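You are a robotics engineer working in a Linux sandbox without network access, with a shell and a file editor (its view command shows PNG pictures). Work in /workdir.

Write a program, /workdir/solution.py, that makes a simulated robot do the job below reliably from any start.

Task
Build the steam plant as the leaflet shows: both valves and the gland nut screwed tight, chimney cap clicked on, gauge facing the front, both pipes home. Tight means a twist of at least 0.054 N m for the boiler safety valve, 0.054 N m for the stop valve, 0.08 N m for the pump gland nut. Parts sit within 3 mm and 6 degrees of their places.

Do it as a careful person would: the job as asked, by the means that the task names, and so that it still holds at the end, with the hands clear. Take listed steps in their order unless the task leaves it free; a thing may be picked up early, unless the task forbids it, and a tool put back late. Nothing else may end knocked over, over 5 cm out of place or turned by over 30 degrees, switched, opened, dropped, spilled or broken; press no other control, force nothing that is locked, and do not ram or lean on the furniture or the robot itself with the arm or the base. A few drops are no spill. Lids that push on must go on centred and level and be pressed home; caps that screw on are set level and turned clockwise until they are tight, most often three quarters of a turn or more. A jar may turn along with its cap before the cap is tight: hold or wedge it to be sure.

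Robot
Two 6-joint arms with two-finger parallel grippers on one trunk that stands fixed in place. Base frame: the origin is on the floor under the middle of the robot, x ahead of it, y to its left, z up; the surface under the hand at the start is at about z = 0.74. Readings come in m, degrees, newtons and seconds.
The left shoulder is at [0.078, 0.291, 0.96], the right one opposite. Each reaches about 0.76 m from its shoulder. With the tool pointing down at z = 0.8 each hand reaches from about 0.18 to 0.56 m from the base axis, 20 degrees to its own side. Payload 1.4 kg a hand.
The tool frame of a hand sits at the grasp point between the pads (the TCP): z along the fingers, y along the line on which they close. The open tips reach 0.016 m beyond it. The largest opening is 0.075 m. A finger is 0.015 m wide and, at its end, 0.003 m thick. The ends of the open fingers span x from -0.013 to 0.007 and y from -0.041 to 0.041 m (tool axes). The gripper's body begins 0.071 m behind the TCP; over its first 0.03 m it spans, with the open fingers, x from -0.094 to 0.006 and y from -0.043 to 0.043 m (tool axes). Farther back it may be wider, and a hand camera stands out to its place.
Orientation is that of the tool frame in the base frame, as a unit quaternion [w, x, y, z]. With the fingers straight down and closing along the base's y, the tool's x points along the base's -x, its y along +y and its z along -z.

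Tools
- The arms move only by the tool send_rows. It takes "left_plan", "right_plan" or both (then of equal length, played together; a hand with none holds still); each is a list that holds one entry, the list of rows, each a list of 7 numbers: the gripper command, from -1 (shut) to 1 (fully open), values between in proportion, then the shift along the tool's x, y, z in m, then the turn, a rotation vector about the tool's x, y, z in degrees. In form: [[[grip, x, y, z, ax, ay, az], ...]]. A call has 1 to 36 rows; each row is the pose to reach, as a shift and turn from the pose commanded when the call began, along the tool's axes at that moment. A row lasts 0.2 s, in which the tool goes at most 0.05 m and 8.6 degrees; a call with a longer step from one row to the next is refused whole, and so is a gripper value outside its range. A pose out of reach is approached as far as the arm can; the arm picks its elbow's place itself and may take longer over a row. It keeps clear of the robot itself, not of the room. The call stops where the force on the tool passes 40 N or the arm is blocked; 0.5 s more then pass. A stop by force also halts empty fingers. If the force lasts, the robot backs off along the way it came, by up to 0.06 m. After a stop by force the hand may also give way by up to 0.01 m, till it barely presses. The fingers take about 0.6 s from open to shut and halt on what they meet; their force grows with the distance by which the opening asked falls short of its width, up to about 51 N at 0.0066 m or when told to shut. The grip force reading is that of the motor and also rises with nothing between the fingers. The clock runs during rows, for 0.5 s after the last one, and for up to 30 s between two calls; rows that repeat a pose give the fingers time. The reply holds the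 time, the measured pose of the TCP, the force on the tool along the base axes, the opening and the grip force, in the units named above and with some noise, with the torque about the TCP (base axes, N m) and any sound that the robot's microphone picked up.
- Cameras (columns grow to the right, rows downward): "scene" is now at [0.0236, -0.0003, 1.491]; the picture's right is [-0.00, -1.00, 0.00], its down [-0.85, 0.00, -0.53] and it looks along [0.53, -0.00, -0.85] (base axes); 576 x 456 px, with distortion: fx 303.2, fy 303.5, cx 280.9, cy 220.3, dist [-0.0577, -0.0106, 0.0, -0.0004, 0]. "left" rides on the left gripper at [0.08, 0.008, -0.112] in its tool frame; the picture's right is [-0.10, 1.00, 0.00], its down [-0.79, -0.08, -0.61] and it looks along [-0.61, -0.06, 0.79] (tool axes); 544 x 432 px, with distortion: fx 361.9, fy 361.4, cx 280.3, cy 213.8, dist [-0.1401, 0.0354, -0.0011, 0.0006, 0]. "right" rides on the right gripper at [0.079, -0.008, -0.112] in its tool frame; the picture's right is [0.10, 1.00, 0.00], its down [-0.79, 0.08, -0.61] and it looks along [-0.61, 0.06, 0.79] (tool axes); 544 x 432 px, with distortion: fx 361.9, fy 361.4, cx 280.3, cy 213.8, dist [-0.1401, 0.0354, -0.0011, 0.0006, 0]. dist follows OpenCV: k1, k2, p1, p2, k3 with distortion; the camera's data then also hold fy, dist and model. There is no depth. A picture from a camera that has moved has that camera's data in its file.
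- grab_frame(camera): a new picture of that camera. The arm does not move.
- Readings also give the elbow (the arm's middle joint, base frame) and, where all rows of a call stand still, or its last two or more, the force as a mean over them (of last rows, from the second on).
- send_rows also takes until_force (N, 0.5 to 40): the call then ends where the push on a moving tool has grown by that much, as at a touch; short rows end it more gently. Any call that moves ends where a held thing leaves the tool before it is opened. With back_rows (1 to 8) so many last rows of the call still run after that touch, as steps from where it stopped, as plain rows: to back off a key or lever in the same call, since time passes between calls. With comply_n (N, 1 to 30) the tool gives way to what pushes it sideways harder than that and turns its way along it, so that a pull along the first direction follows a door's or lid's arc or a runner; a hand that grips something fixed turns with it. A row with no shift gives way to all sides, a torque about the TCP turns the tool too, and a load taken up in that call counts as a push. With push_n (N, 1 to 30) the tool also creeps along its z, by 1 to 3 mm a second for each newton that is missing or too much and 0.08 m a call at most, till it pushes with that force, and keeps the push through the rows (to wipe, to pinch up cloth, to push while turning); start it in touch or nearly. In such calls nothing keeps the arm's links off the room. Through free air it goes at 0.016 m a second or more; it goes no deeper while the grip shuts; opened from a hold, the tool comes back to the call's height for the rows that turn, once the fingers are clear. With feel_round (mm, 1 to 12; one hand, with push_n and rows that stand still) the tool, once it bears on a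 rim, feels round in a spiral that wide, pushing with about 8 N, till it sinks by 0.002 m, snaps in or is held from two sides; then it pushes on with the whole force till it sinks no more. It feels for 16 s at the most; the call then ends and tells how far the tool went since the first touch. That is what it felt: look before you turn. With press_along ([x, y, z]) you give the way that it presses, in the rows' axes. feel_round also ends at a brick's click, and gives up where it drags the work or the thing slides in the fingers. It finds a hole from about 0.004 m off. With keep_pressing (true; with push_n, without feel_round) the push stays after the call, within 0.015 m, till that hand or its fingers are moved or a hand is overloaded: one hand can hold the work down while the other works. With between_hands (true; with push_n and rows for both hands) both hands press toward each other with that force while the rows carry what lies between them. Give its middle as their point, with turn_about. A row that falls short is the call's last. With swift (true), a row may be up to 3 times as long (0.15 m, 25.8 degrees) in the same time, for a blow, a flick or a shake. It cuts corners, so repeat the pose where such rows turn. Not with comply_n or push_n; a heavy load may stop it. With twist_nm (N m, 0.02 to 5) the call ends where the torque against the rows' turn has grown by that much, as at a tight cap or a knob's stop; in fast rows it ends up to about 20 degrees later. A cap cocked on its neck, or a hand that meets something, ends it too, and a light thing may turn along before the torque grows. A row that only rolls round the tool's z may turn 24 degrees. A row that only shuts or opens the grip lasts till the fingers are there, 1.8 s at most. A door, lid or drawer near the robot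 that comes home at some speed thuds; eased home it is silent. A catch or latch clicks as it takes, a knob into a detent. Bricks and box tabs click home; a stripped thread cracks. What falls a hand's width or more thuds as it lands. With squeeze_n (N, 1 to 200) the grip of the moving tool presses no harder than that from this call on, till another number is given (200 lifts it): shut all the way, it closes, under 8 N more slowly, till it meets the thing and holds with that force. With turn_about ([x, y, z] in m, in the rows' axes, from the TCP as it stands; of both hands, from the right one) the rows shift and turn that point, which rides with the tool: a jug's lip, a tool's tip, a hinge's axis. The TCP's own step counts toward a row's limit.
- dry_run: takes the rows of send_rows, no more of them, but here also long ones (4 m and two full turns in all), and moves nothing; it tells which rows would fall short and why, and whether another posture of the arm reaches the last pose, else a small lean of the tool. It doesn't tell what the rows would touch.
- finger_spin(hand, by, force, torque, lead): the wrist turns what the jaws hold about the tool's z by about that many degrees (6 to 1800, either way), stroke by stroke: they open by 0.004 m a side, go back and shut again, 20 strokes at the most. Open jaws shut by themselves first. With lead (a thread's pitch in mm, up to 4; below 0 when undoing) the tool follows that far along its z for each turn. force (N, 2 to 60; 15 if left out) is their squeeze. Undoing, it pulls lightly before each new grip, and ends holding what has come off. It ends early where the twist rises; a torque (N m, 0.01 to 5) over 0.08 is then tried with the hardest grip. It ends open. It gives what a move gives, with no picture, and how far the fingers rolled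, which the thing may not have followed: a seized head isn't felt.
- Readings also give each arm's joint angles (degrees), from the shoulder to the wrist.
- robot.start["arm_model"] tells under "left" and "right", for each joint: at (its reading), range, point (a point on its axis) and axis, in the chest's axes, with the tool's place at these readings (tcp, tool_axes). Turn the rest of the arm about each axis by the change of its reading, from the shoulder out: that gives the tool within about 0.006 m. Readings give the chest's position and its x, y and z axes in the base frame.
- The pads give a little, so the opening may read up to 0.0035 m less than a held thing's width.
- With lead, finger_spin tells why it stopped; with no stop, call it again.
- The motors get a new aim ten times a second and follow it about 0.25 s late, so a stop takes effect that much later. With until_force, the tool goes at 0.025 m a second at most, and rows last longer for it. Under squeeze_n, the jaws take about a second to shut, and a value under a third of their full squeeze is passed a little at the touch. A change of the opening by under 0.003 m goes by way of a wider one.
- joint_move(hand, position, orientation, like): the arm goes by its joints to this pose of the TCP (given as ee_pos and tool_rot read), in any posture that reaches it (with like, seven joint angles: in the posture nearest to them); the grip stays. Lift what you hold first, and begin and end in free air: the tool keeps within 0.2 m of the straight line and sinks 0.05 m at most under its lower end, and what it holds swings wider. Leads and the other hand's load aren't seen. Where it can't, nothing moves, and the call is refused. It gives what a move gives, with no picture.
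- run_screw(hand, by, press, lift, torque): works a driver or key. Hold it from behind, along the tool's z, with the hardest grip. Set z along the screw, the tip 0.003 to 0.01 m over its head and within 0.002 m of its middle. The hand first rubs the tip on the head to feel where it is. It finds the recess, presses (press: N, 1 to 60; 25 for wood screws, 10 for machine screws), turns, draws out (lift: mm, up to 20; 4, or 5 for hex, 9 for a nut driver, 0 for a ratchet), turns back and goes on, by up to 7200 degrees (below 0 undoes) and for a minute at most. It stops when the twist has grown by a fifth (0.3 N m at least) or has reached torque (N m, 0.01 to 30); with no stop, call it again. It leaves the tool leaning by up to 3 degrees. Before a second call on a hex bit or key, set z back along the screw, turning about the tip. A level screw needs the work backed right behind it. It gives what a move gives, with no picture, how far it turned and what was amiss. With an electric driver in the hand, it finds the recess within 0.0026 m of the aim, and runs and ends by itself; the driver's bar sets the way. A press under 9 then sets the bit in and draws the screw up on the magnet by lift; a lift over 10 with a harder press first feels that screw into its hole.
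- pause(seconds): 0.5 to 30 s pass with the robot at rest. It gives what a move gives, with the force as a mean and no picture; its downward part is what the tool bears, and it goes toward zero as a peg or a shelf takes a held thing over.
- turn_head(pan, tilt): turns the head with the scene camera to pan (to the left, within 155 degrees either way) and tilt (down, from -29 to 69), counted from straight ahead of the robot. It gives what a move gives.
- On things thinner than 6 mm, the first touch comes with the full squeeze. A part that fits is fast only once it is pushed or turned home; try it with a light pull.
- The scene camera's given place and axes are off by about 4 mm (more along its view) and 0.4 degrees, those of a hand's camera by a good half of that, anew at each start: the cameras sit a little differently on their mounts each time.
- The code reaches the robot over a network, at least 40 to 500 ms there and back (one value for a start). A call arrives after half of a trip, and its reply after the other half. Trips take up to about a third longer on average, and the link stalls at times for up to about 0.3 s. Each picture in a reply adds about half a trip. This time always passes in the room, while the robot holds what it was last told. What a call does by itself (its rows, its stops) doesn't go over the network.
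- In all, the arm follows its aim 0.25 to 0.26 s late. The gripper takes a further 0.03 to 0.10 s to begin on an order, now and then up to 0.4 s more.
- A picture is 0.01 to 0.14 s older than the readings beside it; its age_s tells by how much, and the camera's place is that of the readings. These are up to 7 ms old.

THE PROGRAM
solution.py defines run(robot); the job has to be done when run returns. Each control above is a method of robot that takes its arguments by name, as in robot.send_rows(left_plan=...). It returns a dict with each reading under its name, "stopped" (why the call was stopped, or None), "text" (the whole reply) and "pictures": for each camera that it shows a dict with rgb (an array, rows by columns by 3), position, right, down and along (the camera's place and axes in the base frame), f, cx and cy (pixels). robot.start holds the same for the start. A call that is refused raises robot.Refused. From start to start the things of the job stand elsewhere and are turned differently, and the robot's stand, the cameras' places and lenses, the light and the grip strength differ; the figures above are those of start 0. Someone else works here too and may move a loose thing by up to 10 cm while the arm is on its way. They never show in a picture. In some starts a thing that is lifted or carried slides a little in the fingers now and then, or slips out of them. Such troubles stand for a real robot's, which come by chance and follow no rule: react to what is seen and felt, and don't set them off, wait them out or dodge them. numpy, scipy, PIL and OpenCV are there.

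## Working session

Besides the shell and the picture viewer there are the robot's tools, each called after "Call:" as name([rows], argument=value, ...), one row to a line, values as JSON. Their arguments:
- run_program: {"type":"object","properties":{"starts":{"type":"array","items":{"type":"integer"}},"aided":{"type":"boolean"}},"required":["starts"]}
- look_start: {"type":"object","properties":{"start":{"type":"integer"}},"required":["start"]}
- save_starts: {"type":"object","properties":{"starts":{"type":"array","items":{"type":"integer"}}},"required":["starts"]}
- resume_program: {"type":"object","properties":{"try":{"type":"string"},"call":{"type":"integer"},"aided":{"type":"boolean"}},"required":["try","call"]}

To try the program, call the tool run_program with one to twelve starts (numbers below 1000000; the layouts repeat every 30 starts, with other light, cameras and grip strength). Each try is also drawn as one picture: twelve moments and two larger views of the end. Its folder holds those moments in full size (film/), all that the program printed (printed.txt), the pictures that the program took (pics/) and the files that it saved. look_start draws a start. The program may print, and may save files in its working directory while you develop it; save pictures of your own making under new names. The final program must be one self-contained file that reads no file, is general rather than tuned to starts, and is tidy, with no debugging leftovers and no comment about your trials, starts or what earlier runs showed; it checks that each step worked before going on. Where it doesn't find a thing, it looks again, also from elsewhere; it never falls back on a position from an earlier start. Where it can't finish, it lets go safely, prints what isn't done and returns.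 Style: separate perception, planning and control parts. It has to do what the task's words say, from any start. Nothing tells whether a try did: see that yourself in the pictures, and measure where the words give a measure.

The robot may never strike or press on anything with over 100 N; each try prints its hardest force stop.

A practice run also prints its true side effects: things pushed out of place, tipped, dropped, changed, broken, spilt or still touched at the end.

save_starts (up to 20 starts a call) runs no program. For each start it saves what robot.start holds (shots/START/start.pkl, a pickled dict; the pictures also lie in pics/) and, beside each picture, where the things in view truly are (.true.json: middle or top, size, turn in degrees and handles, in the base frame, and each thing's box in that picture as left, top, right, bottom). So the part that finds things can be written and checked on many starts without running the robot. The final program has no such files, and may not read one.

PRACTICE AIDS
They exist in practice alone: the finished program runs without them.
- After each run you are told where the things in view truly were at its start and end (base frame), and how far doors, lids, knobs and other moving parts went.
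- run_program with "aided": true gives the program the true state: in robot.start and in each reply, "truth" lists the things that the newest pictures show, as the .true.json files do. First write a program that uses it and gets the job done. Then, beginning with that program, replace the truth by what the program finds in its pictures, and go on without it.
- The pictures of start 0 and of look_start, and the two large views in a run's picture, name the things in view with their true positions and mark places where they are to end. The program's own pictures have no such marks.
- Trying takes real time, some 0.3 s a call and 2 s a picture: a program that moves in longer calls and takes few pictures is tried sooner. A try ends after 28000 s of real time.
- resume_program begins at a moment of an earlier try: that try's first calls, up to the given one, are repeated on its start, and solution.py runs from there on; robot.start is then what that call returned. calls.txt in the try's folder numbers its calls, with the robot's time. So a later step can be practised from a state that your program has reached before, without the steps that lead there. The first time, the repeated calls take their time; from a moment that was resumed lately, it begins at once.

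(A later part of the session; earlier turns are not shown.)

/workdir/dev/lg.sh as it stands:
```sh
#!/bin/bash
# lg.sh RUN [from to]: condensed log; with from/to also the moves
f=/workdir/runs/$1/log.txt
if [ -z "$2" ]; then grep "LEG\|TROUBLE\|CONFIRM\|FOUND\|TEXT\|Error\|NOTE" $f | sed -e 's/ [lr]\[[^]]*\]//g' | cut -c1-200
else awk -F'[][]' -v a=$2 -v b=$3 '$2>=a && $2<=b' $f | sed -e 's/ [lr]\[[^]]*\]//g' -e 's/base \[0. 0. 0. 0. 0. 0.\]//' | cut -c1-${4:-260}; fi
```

```bash
cd /workdir; for d in runs/026_start* runs/023_start*; do awk '/LEG/{leg=$4; put=$0; sub(/.*put /,"",put)} /snap|pop/{s=$0; getline; gsub(/ [lr]\[[^]]*\]/,""); print FILENAME, leg, put, substr(s,index(s,"heard"),12), $2,$6,$7,$8,$9,$10,$11}' $d/log.txt; done | sed -e 's/runs\///; s/\/log.txt//; s/width [0-9]*//' | grep -v "start20\|start1 " | head -30; bash dev/lg.sh 026_start20 550 566 170 | sed -e 's/ TRUE.*//'
```

```text
026_start0 cap 20@-16   heard: snap' 10 F[-3. 1. 8.] off[1. 1.6 -4.2]
026_start10 cap 30@-2   heard: snap' 10 F[-2. -0. 9.] off[-1.5 0.7 -2.7]
026_start13 cap 20@-16   heard: snap' 10 F[0. -0. 12.] off[-0.6 -0.1 -2.8]
026_start15 cap 20@-32   heard: snap' 10 F[0. 0. 12.] off[0.6 2. -2.5]
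026_start2 cap 20@-16   heard: snap' 10 F[-0. 1. 12.] off[-0.6 0.2 -2.1]
026_start21 cap 20@-16   heard: snap' 10 F[-2. 2. 9.] off[-0.9 0.4 -2.4]
026_start3 cap 30@-31   heard: snap' 10 F[1. -1. 13.] off[-0.3 0.4 -2.1]
026_start6 cap 30@-16   heard: snap' 10 F[2. -2. 12.] off[-1.7 0.5 -2.6]
023_start0 cap 30@-16   heard: snap' 10 F[0. 1. 10.] off[-2.1 0.5 -3.4]
023_start12 cap 20@-17   heard: snap' 10 F[-1. -0. 12.] off[-1.3 1.2 -2.4]
023_start13 cap 20@-16   heard: snap' 10 F[1. -1. 11.] off[-0.6 0.6 -3.3]
023_start15 cap 20@-31   heard: snap' 10 F[0. -0. 11.] off[-0.6 -0.1 -2.2]
023_start3 cap 30@-31   heard: snap' 10 F[-0. 0. 12.] off[-1.5 0.6 -2.9]
023_start6 cap 30@-16   heard: snap' 10 F[1. -0. 12.] off[-1.4 0.2 -2.6]
023_start7 cap 20@-31   heard: snap' 10 F[-2. 1. 9.] off[-2.3 -0.6 -2.4]
023_start9 cap 20@-16   heard: snap' 10 F[-2. 0. 10.] off[-0.6 0.2 -1.8]
[550] 1 l gap 26.7 F[-0. -0. -0.] tcp-part[0.1 0.2 -0.1] 
[551] 2 l gap 26.7 F[1. -0. -1.] off[-134.9 36.5 -194.4] rot[0.3 0.2 -13.1] 
[552] 3 r gap 75.0 F[5. 1. 1.] 
[553] 18 l gap 26.7 F[-2. 2. -1.] off[-4.8 1.2 22.3] rot[0.2 0.4 -0.] 
[555] measure cap q 0.65 in hand [-1.5 0.2 1.2] [0.4 2.1 -1.2] base [0.1 -0.1 -0.1 -0.2 0.2 0.] [0.91, 0.93] l gap 26.7 F[-2. 2. -1.] off[-3.1 2. 23.4] rot[-0.6 2.7 0.4] 
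[556] 3 l gap 26.7 F[3. -1. -1.] off[0.8 0.7 12.] rot[0.1 0.5 -0.] 
[557] 2 l gap 26.7 F[5. -2. -0.] off[1.1 0.3 13.] rot[-0.1 0.2 0.] 
[558] 2 l gap 26.7 F[2. -1. 0.] off[-0.2 -0.4 7.5] rot[-0. 0.3 -0.] 
[559] 2 l gap 26.7 F[0. 1. -2.] off[0.2 -0.6 11.4] rot[-0.1 0.1 -0.] 
[560] 3 l gap 26.7 F[-0. -0. -0.] off[-2.2 1.8 1.7] rot[0.4 0.9 -0.] 
[561] 20 l gap 26.7 F[-4. 2. 2.] off[1.3 -0.2 0.1] rot[0.5 0. 0.3] 
[562] TEXT ['heard: snap', 'stops so far: 1', 'stopped in row 10 (left hand): the arm was blocked; the commanded pose is now the measured one'] 
[563] TROUBLE in send the left arm fell short: stopped in row 10 (left hand): the arm was blocked; the commanded pose is now the measured one 
[563] TROUBLE the left arm fell short: stopped in row 10 (left hand): the arm was blocked; the commanded pose is now the measured one
[563] END calls 563 pics 99 sim 1020s real 1225s waiting 1065s cpu 61s 
[564] 3 l gap 26.7 F[3. -1. 0.] off[-2.9 -0.2 18.2] rot[0.5 1.2 0.1] 
[564] NOTE trouble: the left arm fell short: stopped in row 10 (left hand): the arm was blocked; the commanded pose is now the measured one 
[564] === LEG cap left final pick 51@-15 put 53@-46 width 28 
[565] 5 r gap 75.0 F[4. 0. 1.] 
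[566] 9 l gap 26.7 F[-7. 2. -3.] off[-0.3 -0.7 14.4] rot[0.5 0.6 0.2] 
```

```bash
cd /workdir; bash dev/lg.sh 026_start2 808 829 230 | sed -e 's/ base \[[^]]*\]//'; ls runs/026_start2/m/*wide*; grep "LEG wide" runs/026_start2/log.txt runs/026_start13/log.txt | cut -c1-130
```

```text
[808] 2 l gap 4.7 F[3. -1. -0.] off[0.2 -0. 11.7] rot[-0.1 0. 0.1] 
[809] 3 l gap 4.7 F[-1. 1. 0.] off[-1.7 0.4 8.7] rot[0.1 0.2 0.] 
[810] 20 l gap 4.7 F[4. -2. 1.] off[0.3 -0.4 3.5] rot[-0.1 0.4 0.1] 
[811] 11 l gap 4.7 F[-0. -0. 4.] off[-0.4 -1. -0.8] rot[0. 0.3 -0.2] 
[813] measure wide pipe q 0.58 in hand [1.7 0.1 0.6] [-0.4 3.2 -0.4]  [0.49, 0.0] l gap 4.7 F[-0. -0. 4.] off[0.3 4.2 -2.4] rot[3. -0.1 1.1] TRUE [0.518, 0.103, 0.841] yaw -89.0 tilt 2 z [0.81, 0.871] UNREGISTERED
[814] 10 l gap 4.7 F[1. -0. 3.] off[0.2 4.1 -1.7] rot[0.7 0.1 0.1] 
[816] measure wide pipe q 0.65 in hand [-2.5 1.7 1.8] [-2.3 25.6 -0.6]  [0.67, 0.0] l gap 4.7 F[1. -0. 3.] off[2.4 27.1 2.8] rot[25.3 -1.5 7.8] TRUE [0.518, 0.104, 0.842] yaw -90.0 tilt 3 z [0.81, 0.873] UNREGISTERED
[817] 11 l gap 4.7 F[1. 1. 2.] off[7.2 25.8 19.7] rot[4.6 -1.4 2.2] 
[818] 4 l gap 4.7 F[-2. 4. 3.] off[10.8 21.1 17.] rot[3.5 -1.9 2.1] 
[819] 2 l gap 4.7 F[1. 5. 4.] off[13.3 15.7 15.9] rot[2.7 -3. 1.7] 
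[820] 2 l gap 4.7 F[-2. 5. 4.] off[11. 4.3 11.6] rot[2. -3.5 -0.2] 
[821] 3 l gap 4.7 F[-3. 2. 2.] off[12. 6.3 12.8] rot[1.2 -2.6 0.3] 
[822] 20 l gap 4.7 F[-0. 2. 5.] off[10.4 5.8 12.3] rot[0.8 -1.9 0.8] 
[824] measure wide pipe q 0.00 in hand [-0. 0. -0.] [0. 0. 0.]  [0.0, 0.0] l gap 4.7 F[-0. 2. 5.] off[10.2 7.2 12.3] rot[0.6 -2.1 1.] TRUE [0.524, 0.107, 0.857] yaw -92.0 tilt 10 z [0.821, 0.892] UNREGISTERED UNREGISTERED
[824] TROUBLE the wide pipe is not seen in the hand TRUE [0.524, 0.107, 0.857] yaw -92.0 tilt 10 z [0.821, 0.892] 
[824] END calls 824 pics 167 sim 1365s real 1634s waiting 1427s cpu 99s 
[825] 4 l gap 4.7 F[0. 3. -1.] off[11.4 9.6 18.2] rot[0.8 -1.9 1.4] 
[825] NOTE trouble: the wide pipe is not seen in the hand 
[825] === LEG wide pipe left [0.38 0.39 0.75] pick 40@-70 put 40@20 width 6 
[826] 2 r gap 74.6 F[1. -2. 2.] 
[827] 2 r gap 74.6 F[-0. 1. 0.] 
[828] TEXT ['heard: thud, thud'] 
[829] 61 l gap 4.7 F[-1. 0. 0.] off[1.9 -10.6 11.3] rot[-2. 0.1 -1.8] 
runs/026_start2/m/824_wide_pipe.jpg
runs/026_start2/m/835_wide_pipe.jpg
runs/026_start2/m/919_wide_pipe.jpg
runs/026_start2/m/924_wide_pipe.jpg
runs/026_start2/m/947_wide_pipe.jpg
runs/026_start2/m/950_wide_pipe.jpg
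runs/026_start2/log.txt:[789] === LEG wide pipe left final pick 18@-33 put 18@-34 width 6 
runs/026_start2/log.txt:[825] === LEG wide pipe left [0.38 0.39 0.75] pick 40@-70 put 40@20 width 6 
runs/026_start2/log.txt:[847] === LEG wide pipe left final pick 46@76 put 46@-14 width 6 
runs/026_start2/log.txt:[920] === LEG wide pipe left final pick 45@8 put 49@3 width 6 
runs/026_start2/log.txt:[924] === LEG wide pipe left final pick 50@3 put 60@-7 width 6 
runs/026_start2/log.txt:[947] === LEG wide pipe right final pick 44@69 put 64@74 width 6 
runs/026_start13/log.txt:[760] === LEG wide pipe left final pick 10@-88 put 10@-90 width 6 
runs/026_start13/log.txt:[778] === LEG wide pipe left [0.54 0.29 0.75] pick 10@-93 put 10@-3 width 6 
runs/026_start13/log.txt:[799] === LEG wide pipe left final pick 10@-0 put 10@-90 width 6 
runs/026_start13/log.txt:[814] === LEG wide pipe left [0.55 0.29 0.75] pick 10@-87 put 10@3 width 6 
runs/026_start13/log.txt:[833] === LEG wide pipe left [0.39 0.06 0.75] pick 10@1 put 10@-90 width 6 
runs/026_start13/log.txt:[859] === LEG wide pipe left final pick 32@-21 put 31@-19 width 6 
```

View /workdir/runs/026_start2/m/824_wide_pipe.jpg

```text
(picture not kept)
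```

```bash
cd /workdir; bash dev/lg.sh 026_start2 800 807 260; grep -c UNREGISTERED runs/026*/log.txt; grep -h UNREGISTERED runs/026_start{0,3,10,13,15,21}/log.txt | cut -c1-60 | awk '{print $2,$3,$4}' | sed 's/ q$//' | sort | uniq -c | sort -rn | head -20
```

```text
[800] 1 l gap 4.7 F[0. -1. 1.] tcp-part[-1.1 1.4 -2.5] 
[801] 3 l gap 4.7 F[-1. 0. -1.] off[-138.1 -47.8 -33.9] rot[-0.1 -0. -0.] 
[802] 14 r gap 74.6 F[1. -0. 1.] 
[803] 14 r gap 74.6 F[0. 0. -1.] 
[804] 22 l gap 4.7 F[-3. 1. 0.] off[-0.7 -0.5 20.4] rot[-0.2 0.3 0.1] 
[806] measure wide pipe q 0.62 in hand [-0.9 1.4 -0.1] [0.4 0.1 1.4]  [0.56, 0.0] l gap 4.7 F[-3. 1. 0.] off[1. -1.6 22.] rot[0.3 0.3 -1.3] TRUE [0.52, 0.102, 0.864] yaw -90.0 tilt 1 z [0.834, 0.895] UNREGISTERED
[807] 2 l gap 4.7 F[-3. 2. -2.] off[-1.1 2. 14.1] rot[0.4 0.4 0.] 
runs/026_start0/log.txt:8
runs/026_start1/log.txt:12
runs/026_start10/log.txt:11
runs/026_start12/log.txt:3
runs/026_start13/log.txt:8
runs/026_start15/log.txt:3
runs/026_start2/log.txt:17
runs/026_start20/log.txt:11
runs/026_start21/log.txt:17
runs/026_start3/log.txt:3
runs/026_start6/log.txt:2
runs/026_start9/log.txt:6
     11 sight boiler
      8 sight firebox
      5 measure lid
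      4 sight burner
      4 measure wide pipe
      3 sight tank
      3 sight ram
      2 sight lid
      2 measure ram
      2 measure boiler
      2 CONFIRM lid True
      2 11 r gap
      1 CONFIRM wide pipe
      1 11 l gap
```

```bash
cd /workdir; wc -l src/*.py; ls dev; ls runs | tail -20
```

```text
   129 src/00_geometry.py
   184 src/10_shape.py
   194 src/12_parts.py
    33 src/14_hand_shape.py
   140 src/16_kinds.py
   291 src/20_fit.py
    76 src/24_colour.py
   234 src/26_scene.py
   218 src/28_search.py
   153 src/30_arm.py
   180 src/32_space.py
   263 src/34_route.py
    61 src/36_sight.py
   238 src/40_hand.py
   222 src/42_pilot.py
   318 src/44_skills.py
   129 src/50_job.py
  3063 total
S.py
__pycache__
build.py
calib.py
calib2.py
calib3.py
calib4.py
cover.py
crops.py
det.py
detall.sh
dl.py
ed.py
fing.pkl
fing.py
fing2.py
fing3.py
harness.py
kin.py
label.py
leads.py
lg.sh
lying.json
lying.py
mkscenes.py
pb.sh
plot.py
py
rec.py
reg.py
replay.py
resurvey.py
routes.py
seats.py
show.py
steps.py
steps2.py
t1.py
t2.py
t3.py
tab.py
top.py
tq.py
tune.py
viz.py
why.py
023_start3
023_start6
023_start7
023_start9
024_start13
024_start15
024_start3
025_start9
026_start0
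026_start1
026_start10
026_start12
026_start13
026_start15
026_start2
026_start20
026_start21
026_start3
026_start6
026_start9
```

```bash
cd /workdir; cat src/44_skills.py
```

```text
# =============================================================================
# Control: picking, placing and fastening
# =============================================================================

STIR_ROWS, STIR_RADIUS, STIR_SWING, STIR_FORCE = 20, 1.5 * MM, 3.5 * DEG, 2.5
SLIDE_FORCE = 1.2
STROKE_TURNS = np.arange(96, -97, -8) * DEG
SCREW_GAP, GAP_DOUBT, THREAD_LEAD = 0.8 * MM, 0.6 * MM, MM / (2 * np.pi)
SCREW_SQUEEZE, SAFE_SLIP, OVERTURN = 14, 5 * MM, 180 * DEG


def stand_off(space, hand, near, cloud):
    """The pose from which a pose near a grasp is best approached, and to which the hand draws back."""
    options = [shift(z=up) @ near @ shift(z=-back)
               for up, back in ((0, 0.06), (0.03, 0.03), (0.06, 0), (0, 0.03), (0.03, 0), (0, 0.01))]

    def worth(option):
        angles = hand.model.solve(option)
        return (min(space.room(straight(near, option), cloud).min(), 0.01)
                + min(space.forearm_gap(hand.model, angles), 0) - (hand.model.leeway(angles) < DEG))

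    return max(options, key=worth)


def stirred(poses, point, radius, swing):
    """The poses with a circling and a swinging about the upright through a point laid over them."""
    rows = np.arange(len(poses))
    fade = np.minimum(rows[::-1] / 3, 1)
    circle = radius * fade * np.exp(2j * np.pi * rows / 9)
    yaws = swing * fade * np.sin(np.pi * rows / 2)
    return np.array([shift(step.real, step.imag) @ turn(UP, yaw, carry(tool, point)) @ tool
                     for step, yaw, tool in zip(circle, yaws, poses)])


class Transfer:
    """Carries out one leg of a part's route."""

    def __init__(self, watcher, kind, leg):
        self.watcher, self.pilot, self.scene = watcher, watcher.pilot, watcher.scene
        self.kind, self.leg, self.hand, self.station = kind, leg, leg.hand, leg.station
        self.body = self.scene.parts[kind.name]
        self.entry = self.station.entry
        self.rim = kind.rim if self.station.final else self.entry
        self.thread = kind.thread * MM * self.station.final
        self.observer, self.is_at, self.is_in = None, None, False
        self.attempted = self.body.world @ leg.pick

    def run(self):
        captive = self.scene.is_captive(self.body)
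        if captive:
            self.resume()
        else:
            if not self.hand.load:
                self.pick()
            self.bring()
        self.insert() if self.entry else self.press(1.0)
        self.is_in = True
        if self.thread:
            self.screw(captive)
        if self.station.shy:
            self.hand.move(self.goal(self.station.shy))
            self.hand.settle(self.goal(self.station.shy), MM, self.foot)
        if self.station.final:
            self.scene.fastened.add(self.kind.name)
        self.release()
        if self.station.final:
            self.confirm()

    def abandon(self, lost):
        """Takes the hand out after a mishap: up with its load, or else open and back."""
        hand = self.hand
        if hand.load and not (lost or self.is_in or hand.is_empty):
            rise = self.rim + HOVER - self.offset[2]
            if rise > 3 * MM and np.hypot(*self.offset[:2]) < 30 * MM:
                hand.head_for(shift(z=rise) @ hand.pose)
        elif hand.load or self.is_at:
            self.release()

    # Where things are

    def respin(self, place, like):
        return spun_like(place, like) if self.kind.symmetry == ROUND else place

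    @property
    def target(self):
        place = self.station.place
        return self.scene.seat_like(self.kind, place) if self.station.final else place

    def goal(self, height=0.0):
        """The tool's pose that holds the part at a height over its station."""
        return shift(z=height) @ self.target @ inverse(self.body.local)

    def swung(self, angle, height):
        """The tool's pose in the planned grasp, swung about the part's axis."""
        return shift(z=height) @ self.target @ turn(UP, angle) @ self.leg.put

    @property
    def foot(self):
        return self.body.local[:3, 3]

    @property
    def offset(self):
        """Where the part's foot is, counted from its station."""
        return (self.body.world - self.target)[:3, 3]

    def is_sunk(self):
        return -3 * MM < self.offset[2] < self.entry - 2.2 * MM and np.hypot(*self.offset[:2]) < 4.5 * MM

    def check_hold(self):
        if self.hand.is_empty:
            raise Lost(f"the {self.body.name} has left the jaws")

    def measure(self, slack=1.0):
        self.check_hold()
        if self.station.final and self.offset[2] < self.kind.well * MM / 2 and self.kind.well:
            self.watcher.look(self.hand)
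            return
        base = self.scene.base_of(self.kind) if self.station.final else None
        self.watcher.measure(self.hand, self.observer, base, slack if self.observer else slack / 2)
        self.body.local = self.respin(self.body.local, inverse(self.leg.put))
        if self.body.quality < 0.35:
            raise Unseen(f"the {self.body.name} is not seen in the hand")

    # The steps

    def take_hold(self, grip, planned):
        """Closes the jaws on the part, which was planned to be at a pose, looking at it on the way."""
        hand, body = self.hand, self.body
        opening = open_for(self.leg.width, self.leg.origin.play)

        def grasp(back=0.0):
            return self.respin(body.local, planned) @ grip @ shift(z=-back)

        start = stand_off(self.pilot.space(), hand, grasp(BACK_OFF), hand.cloud(opening))
        self.pilot.make_room(hand, np.array([start, grasp(), shift(z=self.leg.origin.lift) @ grasp()]))
        self.pilot.go(hand, hand.model.solve(start), opening)
        first = self.watcher.sight(hand, body)
        hand.move(grasp(BACK_OFF), 0.7)
        self.watcher.sight(hand, body, [first])
        self.is_at = self.leg.origin
        hand.move(grasp(BACK_OFF - 10 * MM))
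        hand.settle(grasp(BACK_OFF - 10 * MM), 2.5 * MM)
        hand.move(grasp(7 * MM))
        hand.move(grasp())
        hand.settle(grasp(), 1.2 * MM)
        held = inverse(hand.pose) @ body.local
        hand.grip(0)
        if not hand.holds(self.leg.width):
            raise Lost(f"the jaws missed the {body.name}")
        body.local, body.parent = self.respin(held, inverse(self.leg.put)), hand.frame
        hand.load, hand.load_width, hand.lead_samples = body, self.leg.width, 0

    def pick(self):
        self.take_hold(self.leg.pick, self.body.local)
        lifted = shift(z=self.leg.origin.lift) @ self.hand.pose
        self.hand.head_for(lifted)
        if (lifted - self.hand.pose)[2, 3] > 5 * MM:
            self.hand.head_for(lifted)
        self.check_hold()

    def resume(self):
        """Takes hold of a part that has caught on its seat, to go on fastening it."""
        self.attempted = self.station.place @ self.leg.put
        self.take_hold(self.leg.put, self.target)
        self.is_at, self.is_in = self.station, True
        self.post_observer()
        self.measure(slack=2)

    def post_observer(self):
        """Brings the other hand to where it sees the part go in, or else out of the way."""
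        hand, observer, hover = self.hand, self.pilot.rig.other(self.hand), self.goal(self.rim + HOVER)
        tools = [hover, self.goal(), self.goal() @ shift(z=-0.09), self.goal(0.06) @ shift(z=-BACK_OFF)]
        if self.thread:
            tools += [self.swung(angle, 0) for angle in self.stroke_range()[::3]]
        path = hand.model.solve(np.array(tools))
        marks = carry(shift(z=self.rim + 3 * MM) @ self.target, thinned(self.kind.shape.skin, 8 * MM))
        hiding = self.scene.bodies([self.body]) + arm_bodies(hand.model, path[0], hand.opening)
        if self.pilot.post(observer, marks, hiding, path, [carry(hover, hand.model.mount[:3, 3])]):
            self.observer = observer
        else:
            self.pilot.park(observer)

    def bring(self):
        """Carries the part to above its station, with the other hand watching."""
        self.attempted = self.station.place @ self.leg.put
        self.body.local = self.respin(self.body.local, inverse(self.leg.put))
        self.post_observer()
        self.check_hold()
        self.pilot.go(self.hand, self.hand.model.solve(self.goal(self.rim + HOVER)))
        self.is_at = self.station
        self.measure(slack=2)
        slid = twist_between(self.leg.put, inverse(self.body.local))
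        if np.linalg.norm(slid[:3]) > 6 * MM or np.linalg.norm(slid[3:]) > 10 * DEG:
            self.attempted = None
            raise Trouble(f"the {self.body.name} has shifted in the jaws")

    def touch_down(self):
        hand, entry = self.hand, self.entry
        if self.offset[2] > self.rim + 9 * MM > entry + 9 * MM:
            hand.move(self.goal(self.rim + 3 * MM))
        hand.move(self.goal(entry + 7 * MM))
        hand.move(self.goal(entry + 3 * MM))
        hand.settle(self.goal(entry + 2.5 * MM), 1.5 * MM, self.foot, tries=2)
        hand.bear(np.array([self.goal(entry - 1.5 * MM)] * 3), np.ones(3), self.foot)

    def stir(self, centre):
        """Rubs the part about on the rim of its station, so that it may find its way in."""
        poses = [shift(*centre) @ self.goal(min(self.offset[2], self.entry))] * STIR_ROWS
        self.hand.bear(stirred(poses, self.foot, STIR_RADIUS, STIR_SWING),
                       np.minimum(np.arange(STIR_ROWS) / 8, 1) * STIR_FORCE, self.foot)

    def press(self, force):
        """Slides the part down and presses it onto its station."""
        end, gentle = self.station.shy, min(force, SLIDE_FORCE)
        heights = np.linspace(self.offset[2], end, int(abs(self.offset[2] - end) / (3 * MM)) + 3)
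        poses = np.array([self.goal(height) for height in np.r_[heights, np.full(7, end)]])
        forces = np.r_[np.full(len(heights), gentle), np.linspace(gentle, force, 5), force, force]
        self.hand.bear(stirred(poses, self.foot, MM, 1.5 * DEG) if self.entry else poses, forces, self.foot)

    def insert(self):
        """Works the part down into its station, or as far as its thread."""
        seating, clicks = self.station.final and not self.station.shy, self.pilot.rig.clicks
        force, centre, allowed = self.kind.press if seating else SLIDE_FORCE, np.zeros(3), 1.3 * MM
        for attempt in range(9):
            if not self.is_sunk():
                if attempt % 3 == 0 or np.hypot(*self.offset[:2]) > 4.5 * MM:
                    self.touch_down()
                    centre = np.zeros(3)
                self.stir(centre)
            pressing = self.is_sunk() and not self.thread
            if pressing:
                self.press(force)
                if seating and self.kind.clicks and self.pilot.rig.clicks == clicks:
                    self.press(2 * force)
                self.is_in |= seating and self.kind.clicks and self.pilot.rig.clicks > clicks
            self.measure()
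            if self.offset[2] < self.thread + self.station.shy + allowed and np.hypot(*self.offset[:2]) < 2.5 * MM:
                return
            allowed = min(allowed + 0.4 * MM * pressing, SEAT_SHIFT)
            centre = np.clip(centre - 0.7 * self.offset * [1, 1, 0], -4 * MM, 4 * MM)
        raise Trouble(f"the {self.body.name} does not go in")

    def stroke_range(self):
        """The turns about the part's axis, highest first, through which the hand can swing freely."""
        model, middle = self.hand.model, len(STROKE_TURNS) // 2
        tools = np.array([self.swung(angle, 0) for angle in STROKE_TURNS])
        room = self.pilot.space().room(tools, gripper_cloud(model, open_for(self.leg.width)))
        free = (model.leeway(model.solve(tools)) > 4 * DEG) & (room > 2 * MM)
        free |= (STROKE_TURNS <= 0) & (STROKE_TURNS > -self.station.stroke)
        runs = np.cumsum(~free)
        return STROKE_TURNS[free & (runs == runs[middle])]

    def regrip(self, swing, start, gap, look):
        """Opens the jaws, swings them back to the start of a stroke and shuts them on the part again."""
        hand = self.hand
        hand.relax()
        hand.grip(open_for(self.leg.width))
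        angles = np.linspace(swing, start, int(abs(start - swing) / ROW_TURN) + 2)
        tools = np.array([self.swung(angle, gap) for angle in angles])
        hand.follow(hand.solve(tools), 1.0)
        if look:
            self.watcher.look(hand)
        hand.settle(tools[-1], 1.2 * MM, tries=3)
        hand.grip(0, SCREW_SQUEEZE)
        self.check_hold()
        self.body.local = self.respin(inverse(hand.pose) @ shift(z=gap) @ self.target, inverse(self.leg.put))

    def stroke(self, length, gap, force):
        """Turns the part clockwise and follows it down its thread, by gap at the most."""
        axis = self.body.world[:3, 3]
        poses = [shift(z=-min(angle * THREAD_LEAD, gap)) @ turn(UP, -angle, axis) @ self.hand.pose
                 for angle in np.linspace(0, length, int(length / ROW_TURN) + 2)[1:]]
        self.hand.bear(np.array(poses), np.full(len(poses), force), self.foot)

    def screw(self, resumed):
        """Turns the part down in long strokes, then on in short ones, so that the jaws slip at a set torque."""
        turns, short = self.stroke_range(), 2 * SAFE_SLIP / self.leg.width
        start, swing = 0.0, None
        self.hand.grip(0, SCREW_SQUEEZE)
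        for _ in range(3):
            gap, doubt = (min(self.offset[2], self.thread), GAP_DOUBT) if resumed else (self.thread, 0)
            while gap + doubt > -OVERTURN * THREAD_LEAD:
                length = np.clip((gap - doubt) / THREAD_LEAD, short, turns[0] - turns[-1])
                if swing is not None:
                    last, start = start, np.clip(length / 2, turns[-1] + length, turns[0])
                    self.regrip(swing, start, max(gap, 0), abs(start - last) > 10 * DEG)
                length = min(length, start - turns[-1])
                self.stroke(length, max(gap, 0), 1.5 * (swing is None))
                gap, swing = gap - length * THREAD_LEAD, start - length
            self.measure(slack=2)
            if self.offset[2] < SCREW_GAP:
                return
            resumed = True
        raise Trouble(f"the {self.body.name} does not screw down")

    def release(self):
        """Lets go and draws back: along the fingers, but straight up out of a well."""
        hand, body, play = self.hand, self.body, self.is_at.play if self.is_at else JAW_PLAY
        hand.relax()
        self.scene.detach(body)
        if self.is_in and self.station.final and self.kind.is_fastener:
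            body.local = shift(z=np.clip(self.offset[2], 0, self.thread)) @ self.target
        hand.load, opening = None, open_for(self.leg.width, play)
        hand.grip(opening)
        if hand.opening < opening - 2 * MM:
            hand.grip(hand.opening - MM)
        back, up = hand.pose @ shift(z=-BACK_OFF), shift(z=BACK_OFF) @ hand.pose
        hand.head_for(up if play < JAW_PLAY or hand.reaches(up) > hand.reaches(back) else back)
        self.is_at = None
        hand.head_for(stand_off(Space(self.scene, [body]), hand, hand.pose, hand.cloud()), 0.7)

    def confirm(self):
        watcher, kind = self.watcher, self.kind
        views = [watcher.look(eye) for eye in (self.hand, self.observer) if eye]
        if not (watcher.shows_seated(kind, views) or watcher.shows_seated(kind, views + watcher.close_ups(kind))):
            raise (Trouble if self.body.quality > LEAST_SIGHT else Lost)(f"the {kind.name} is not on its seat")
        self.scene.attach(kind)
```

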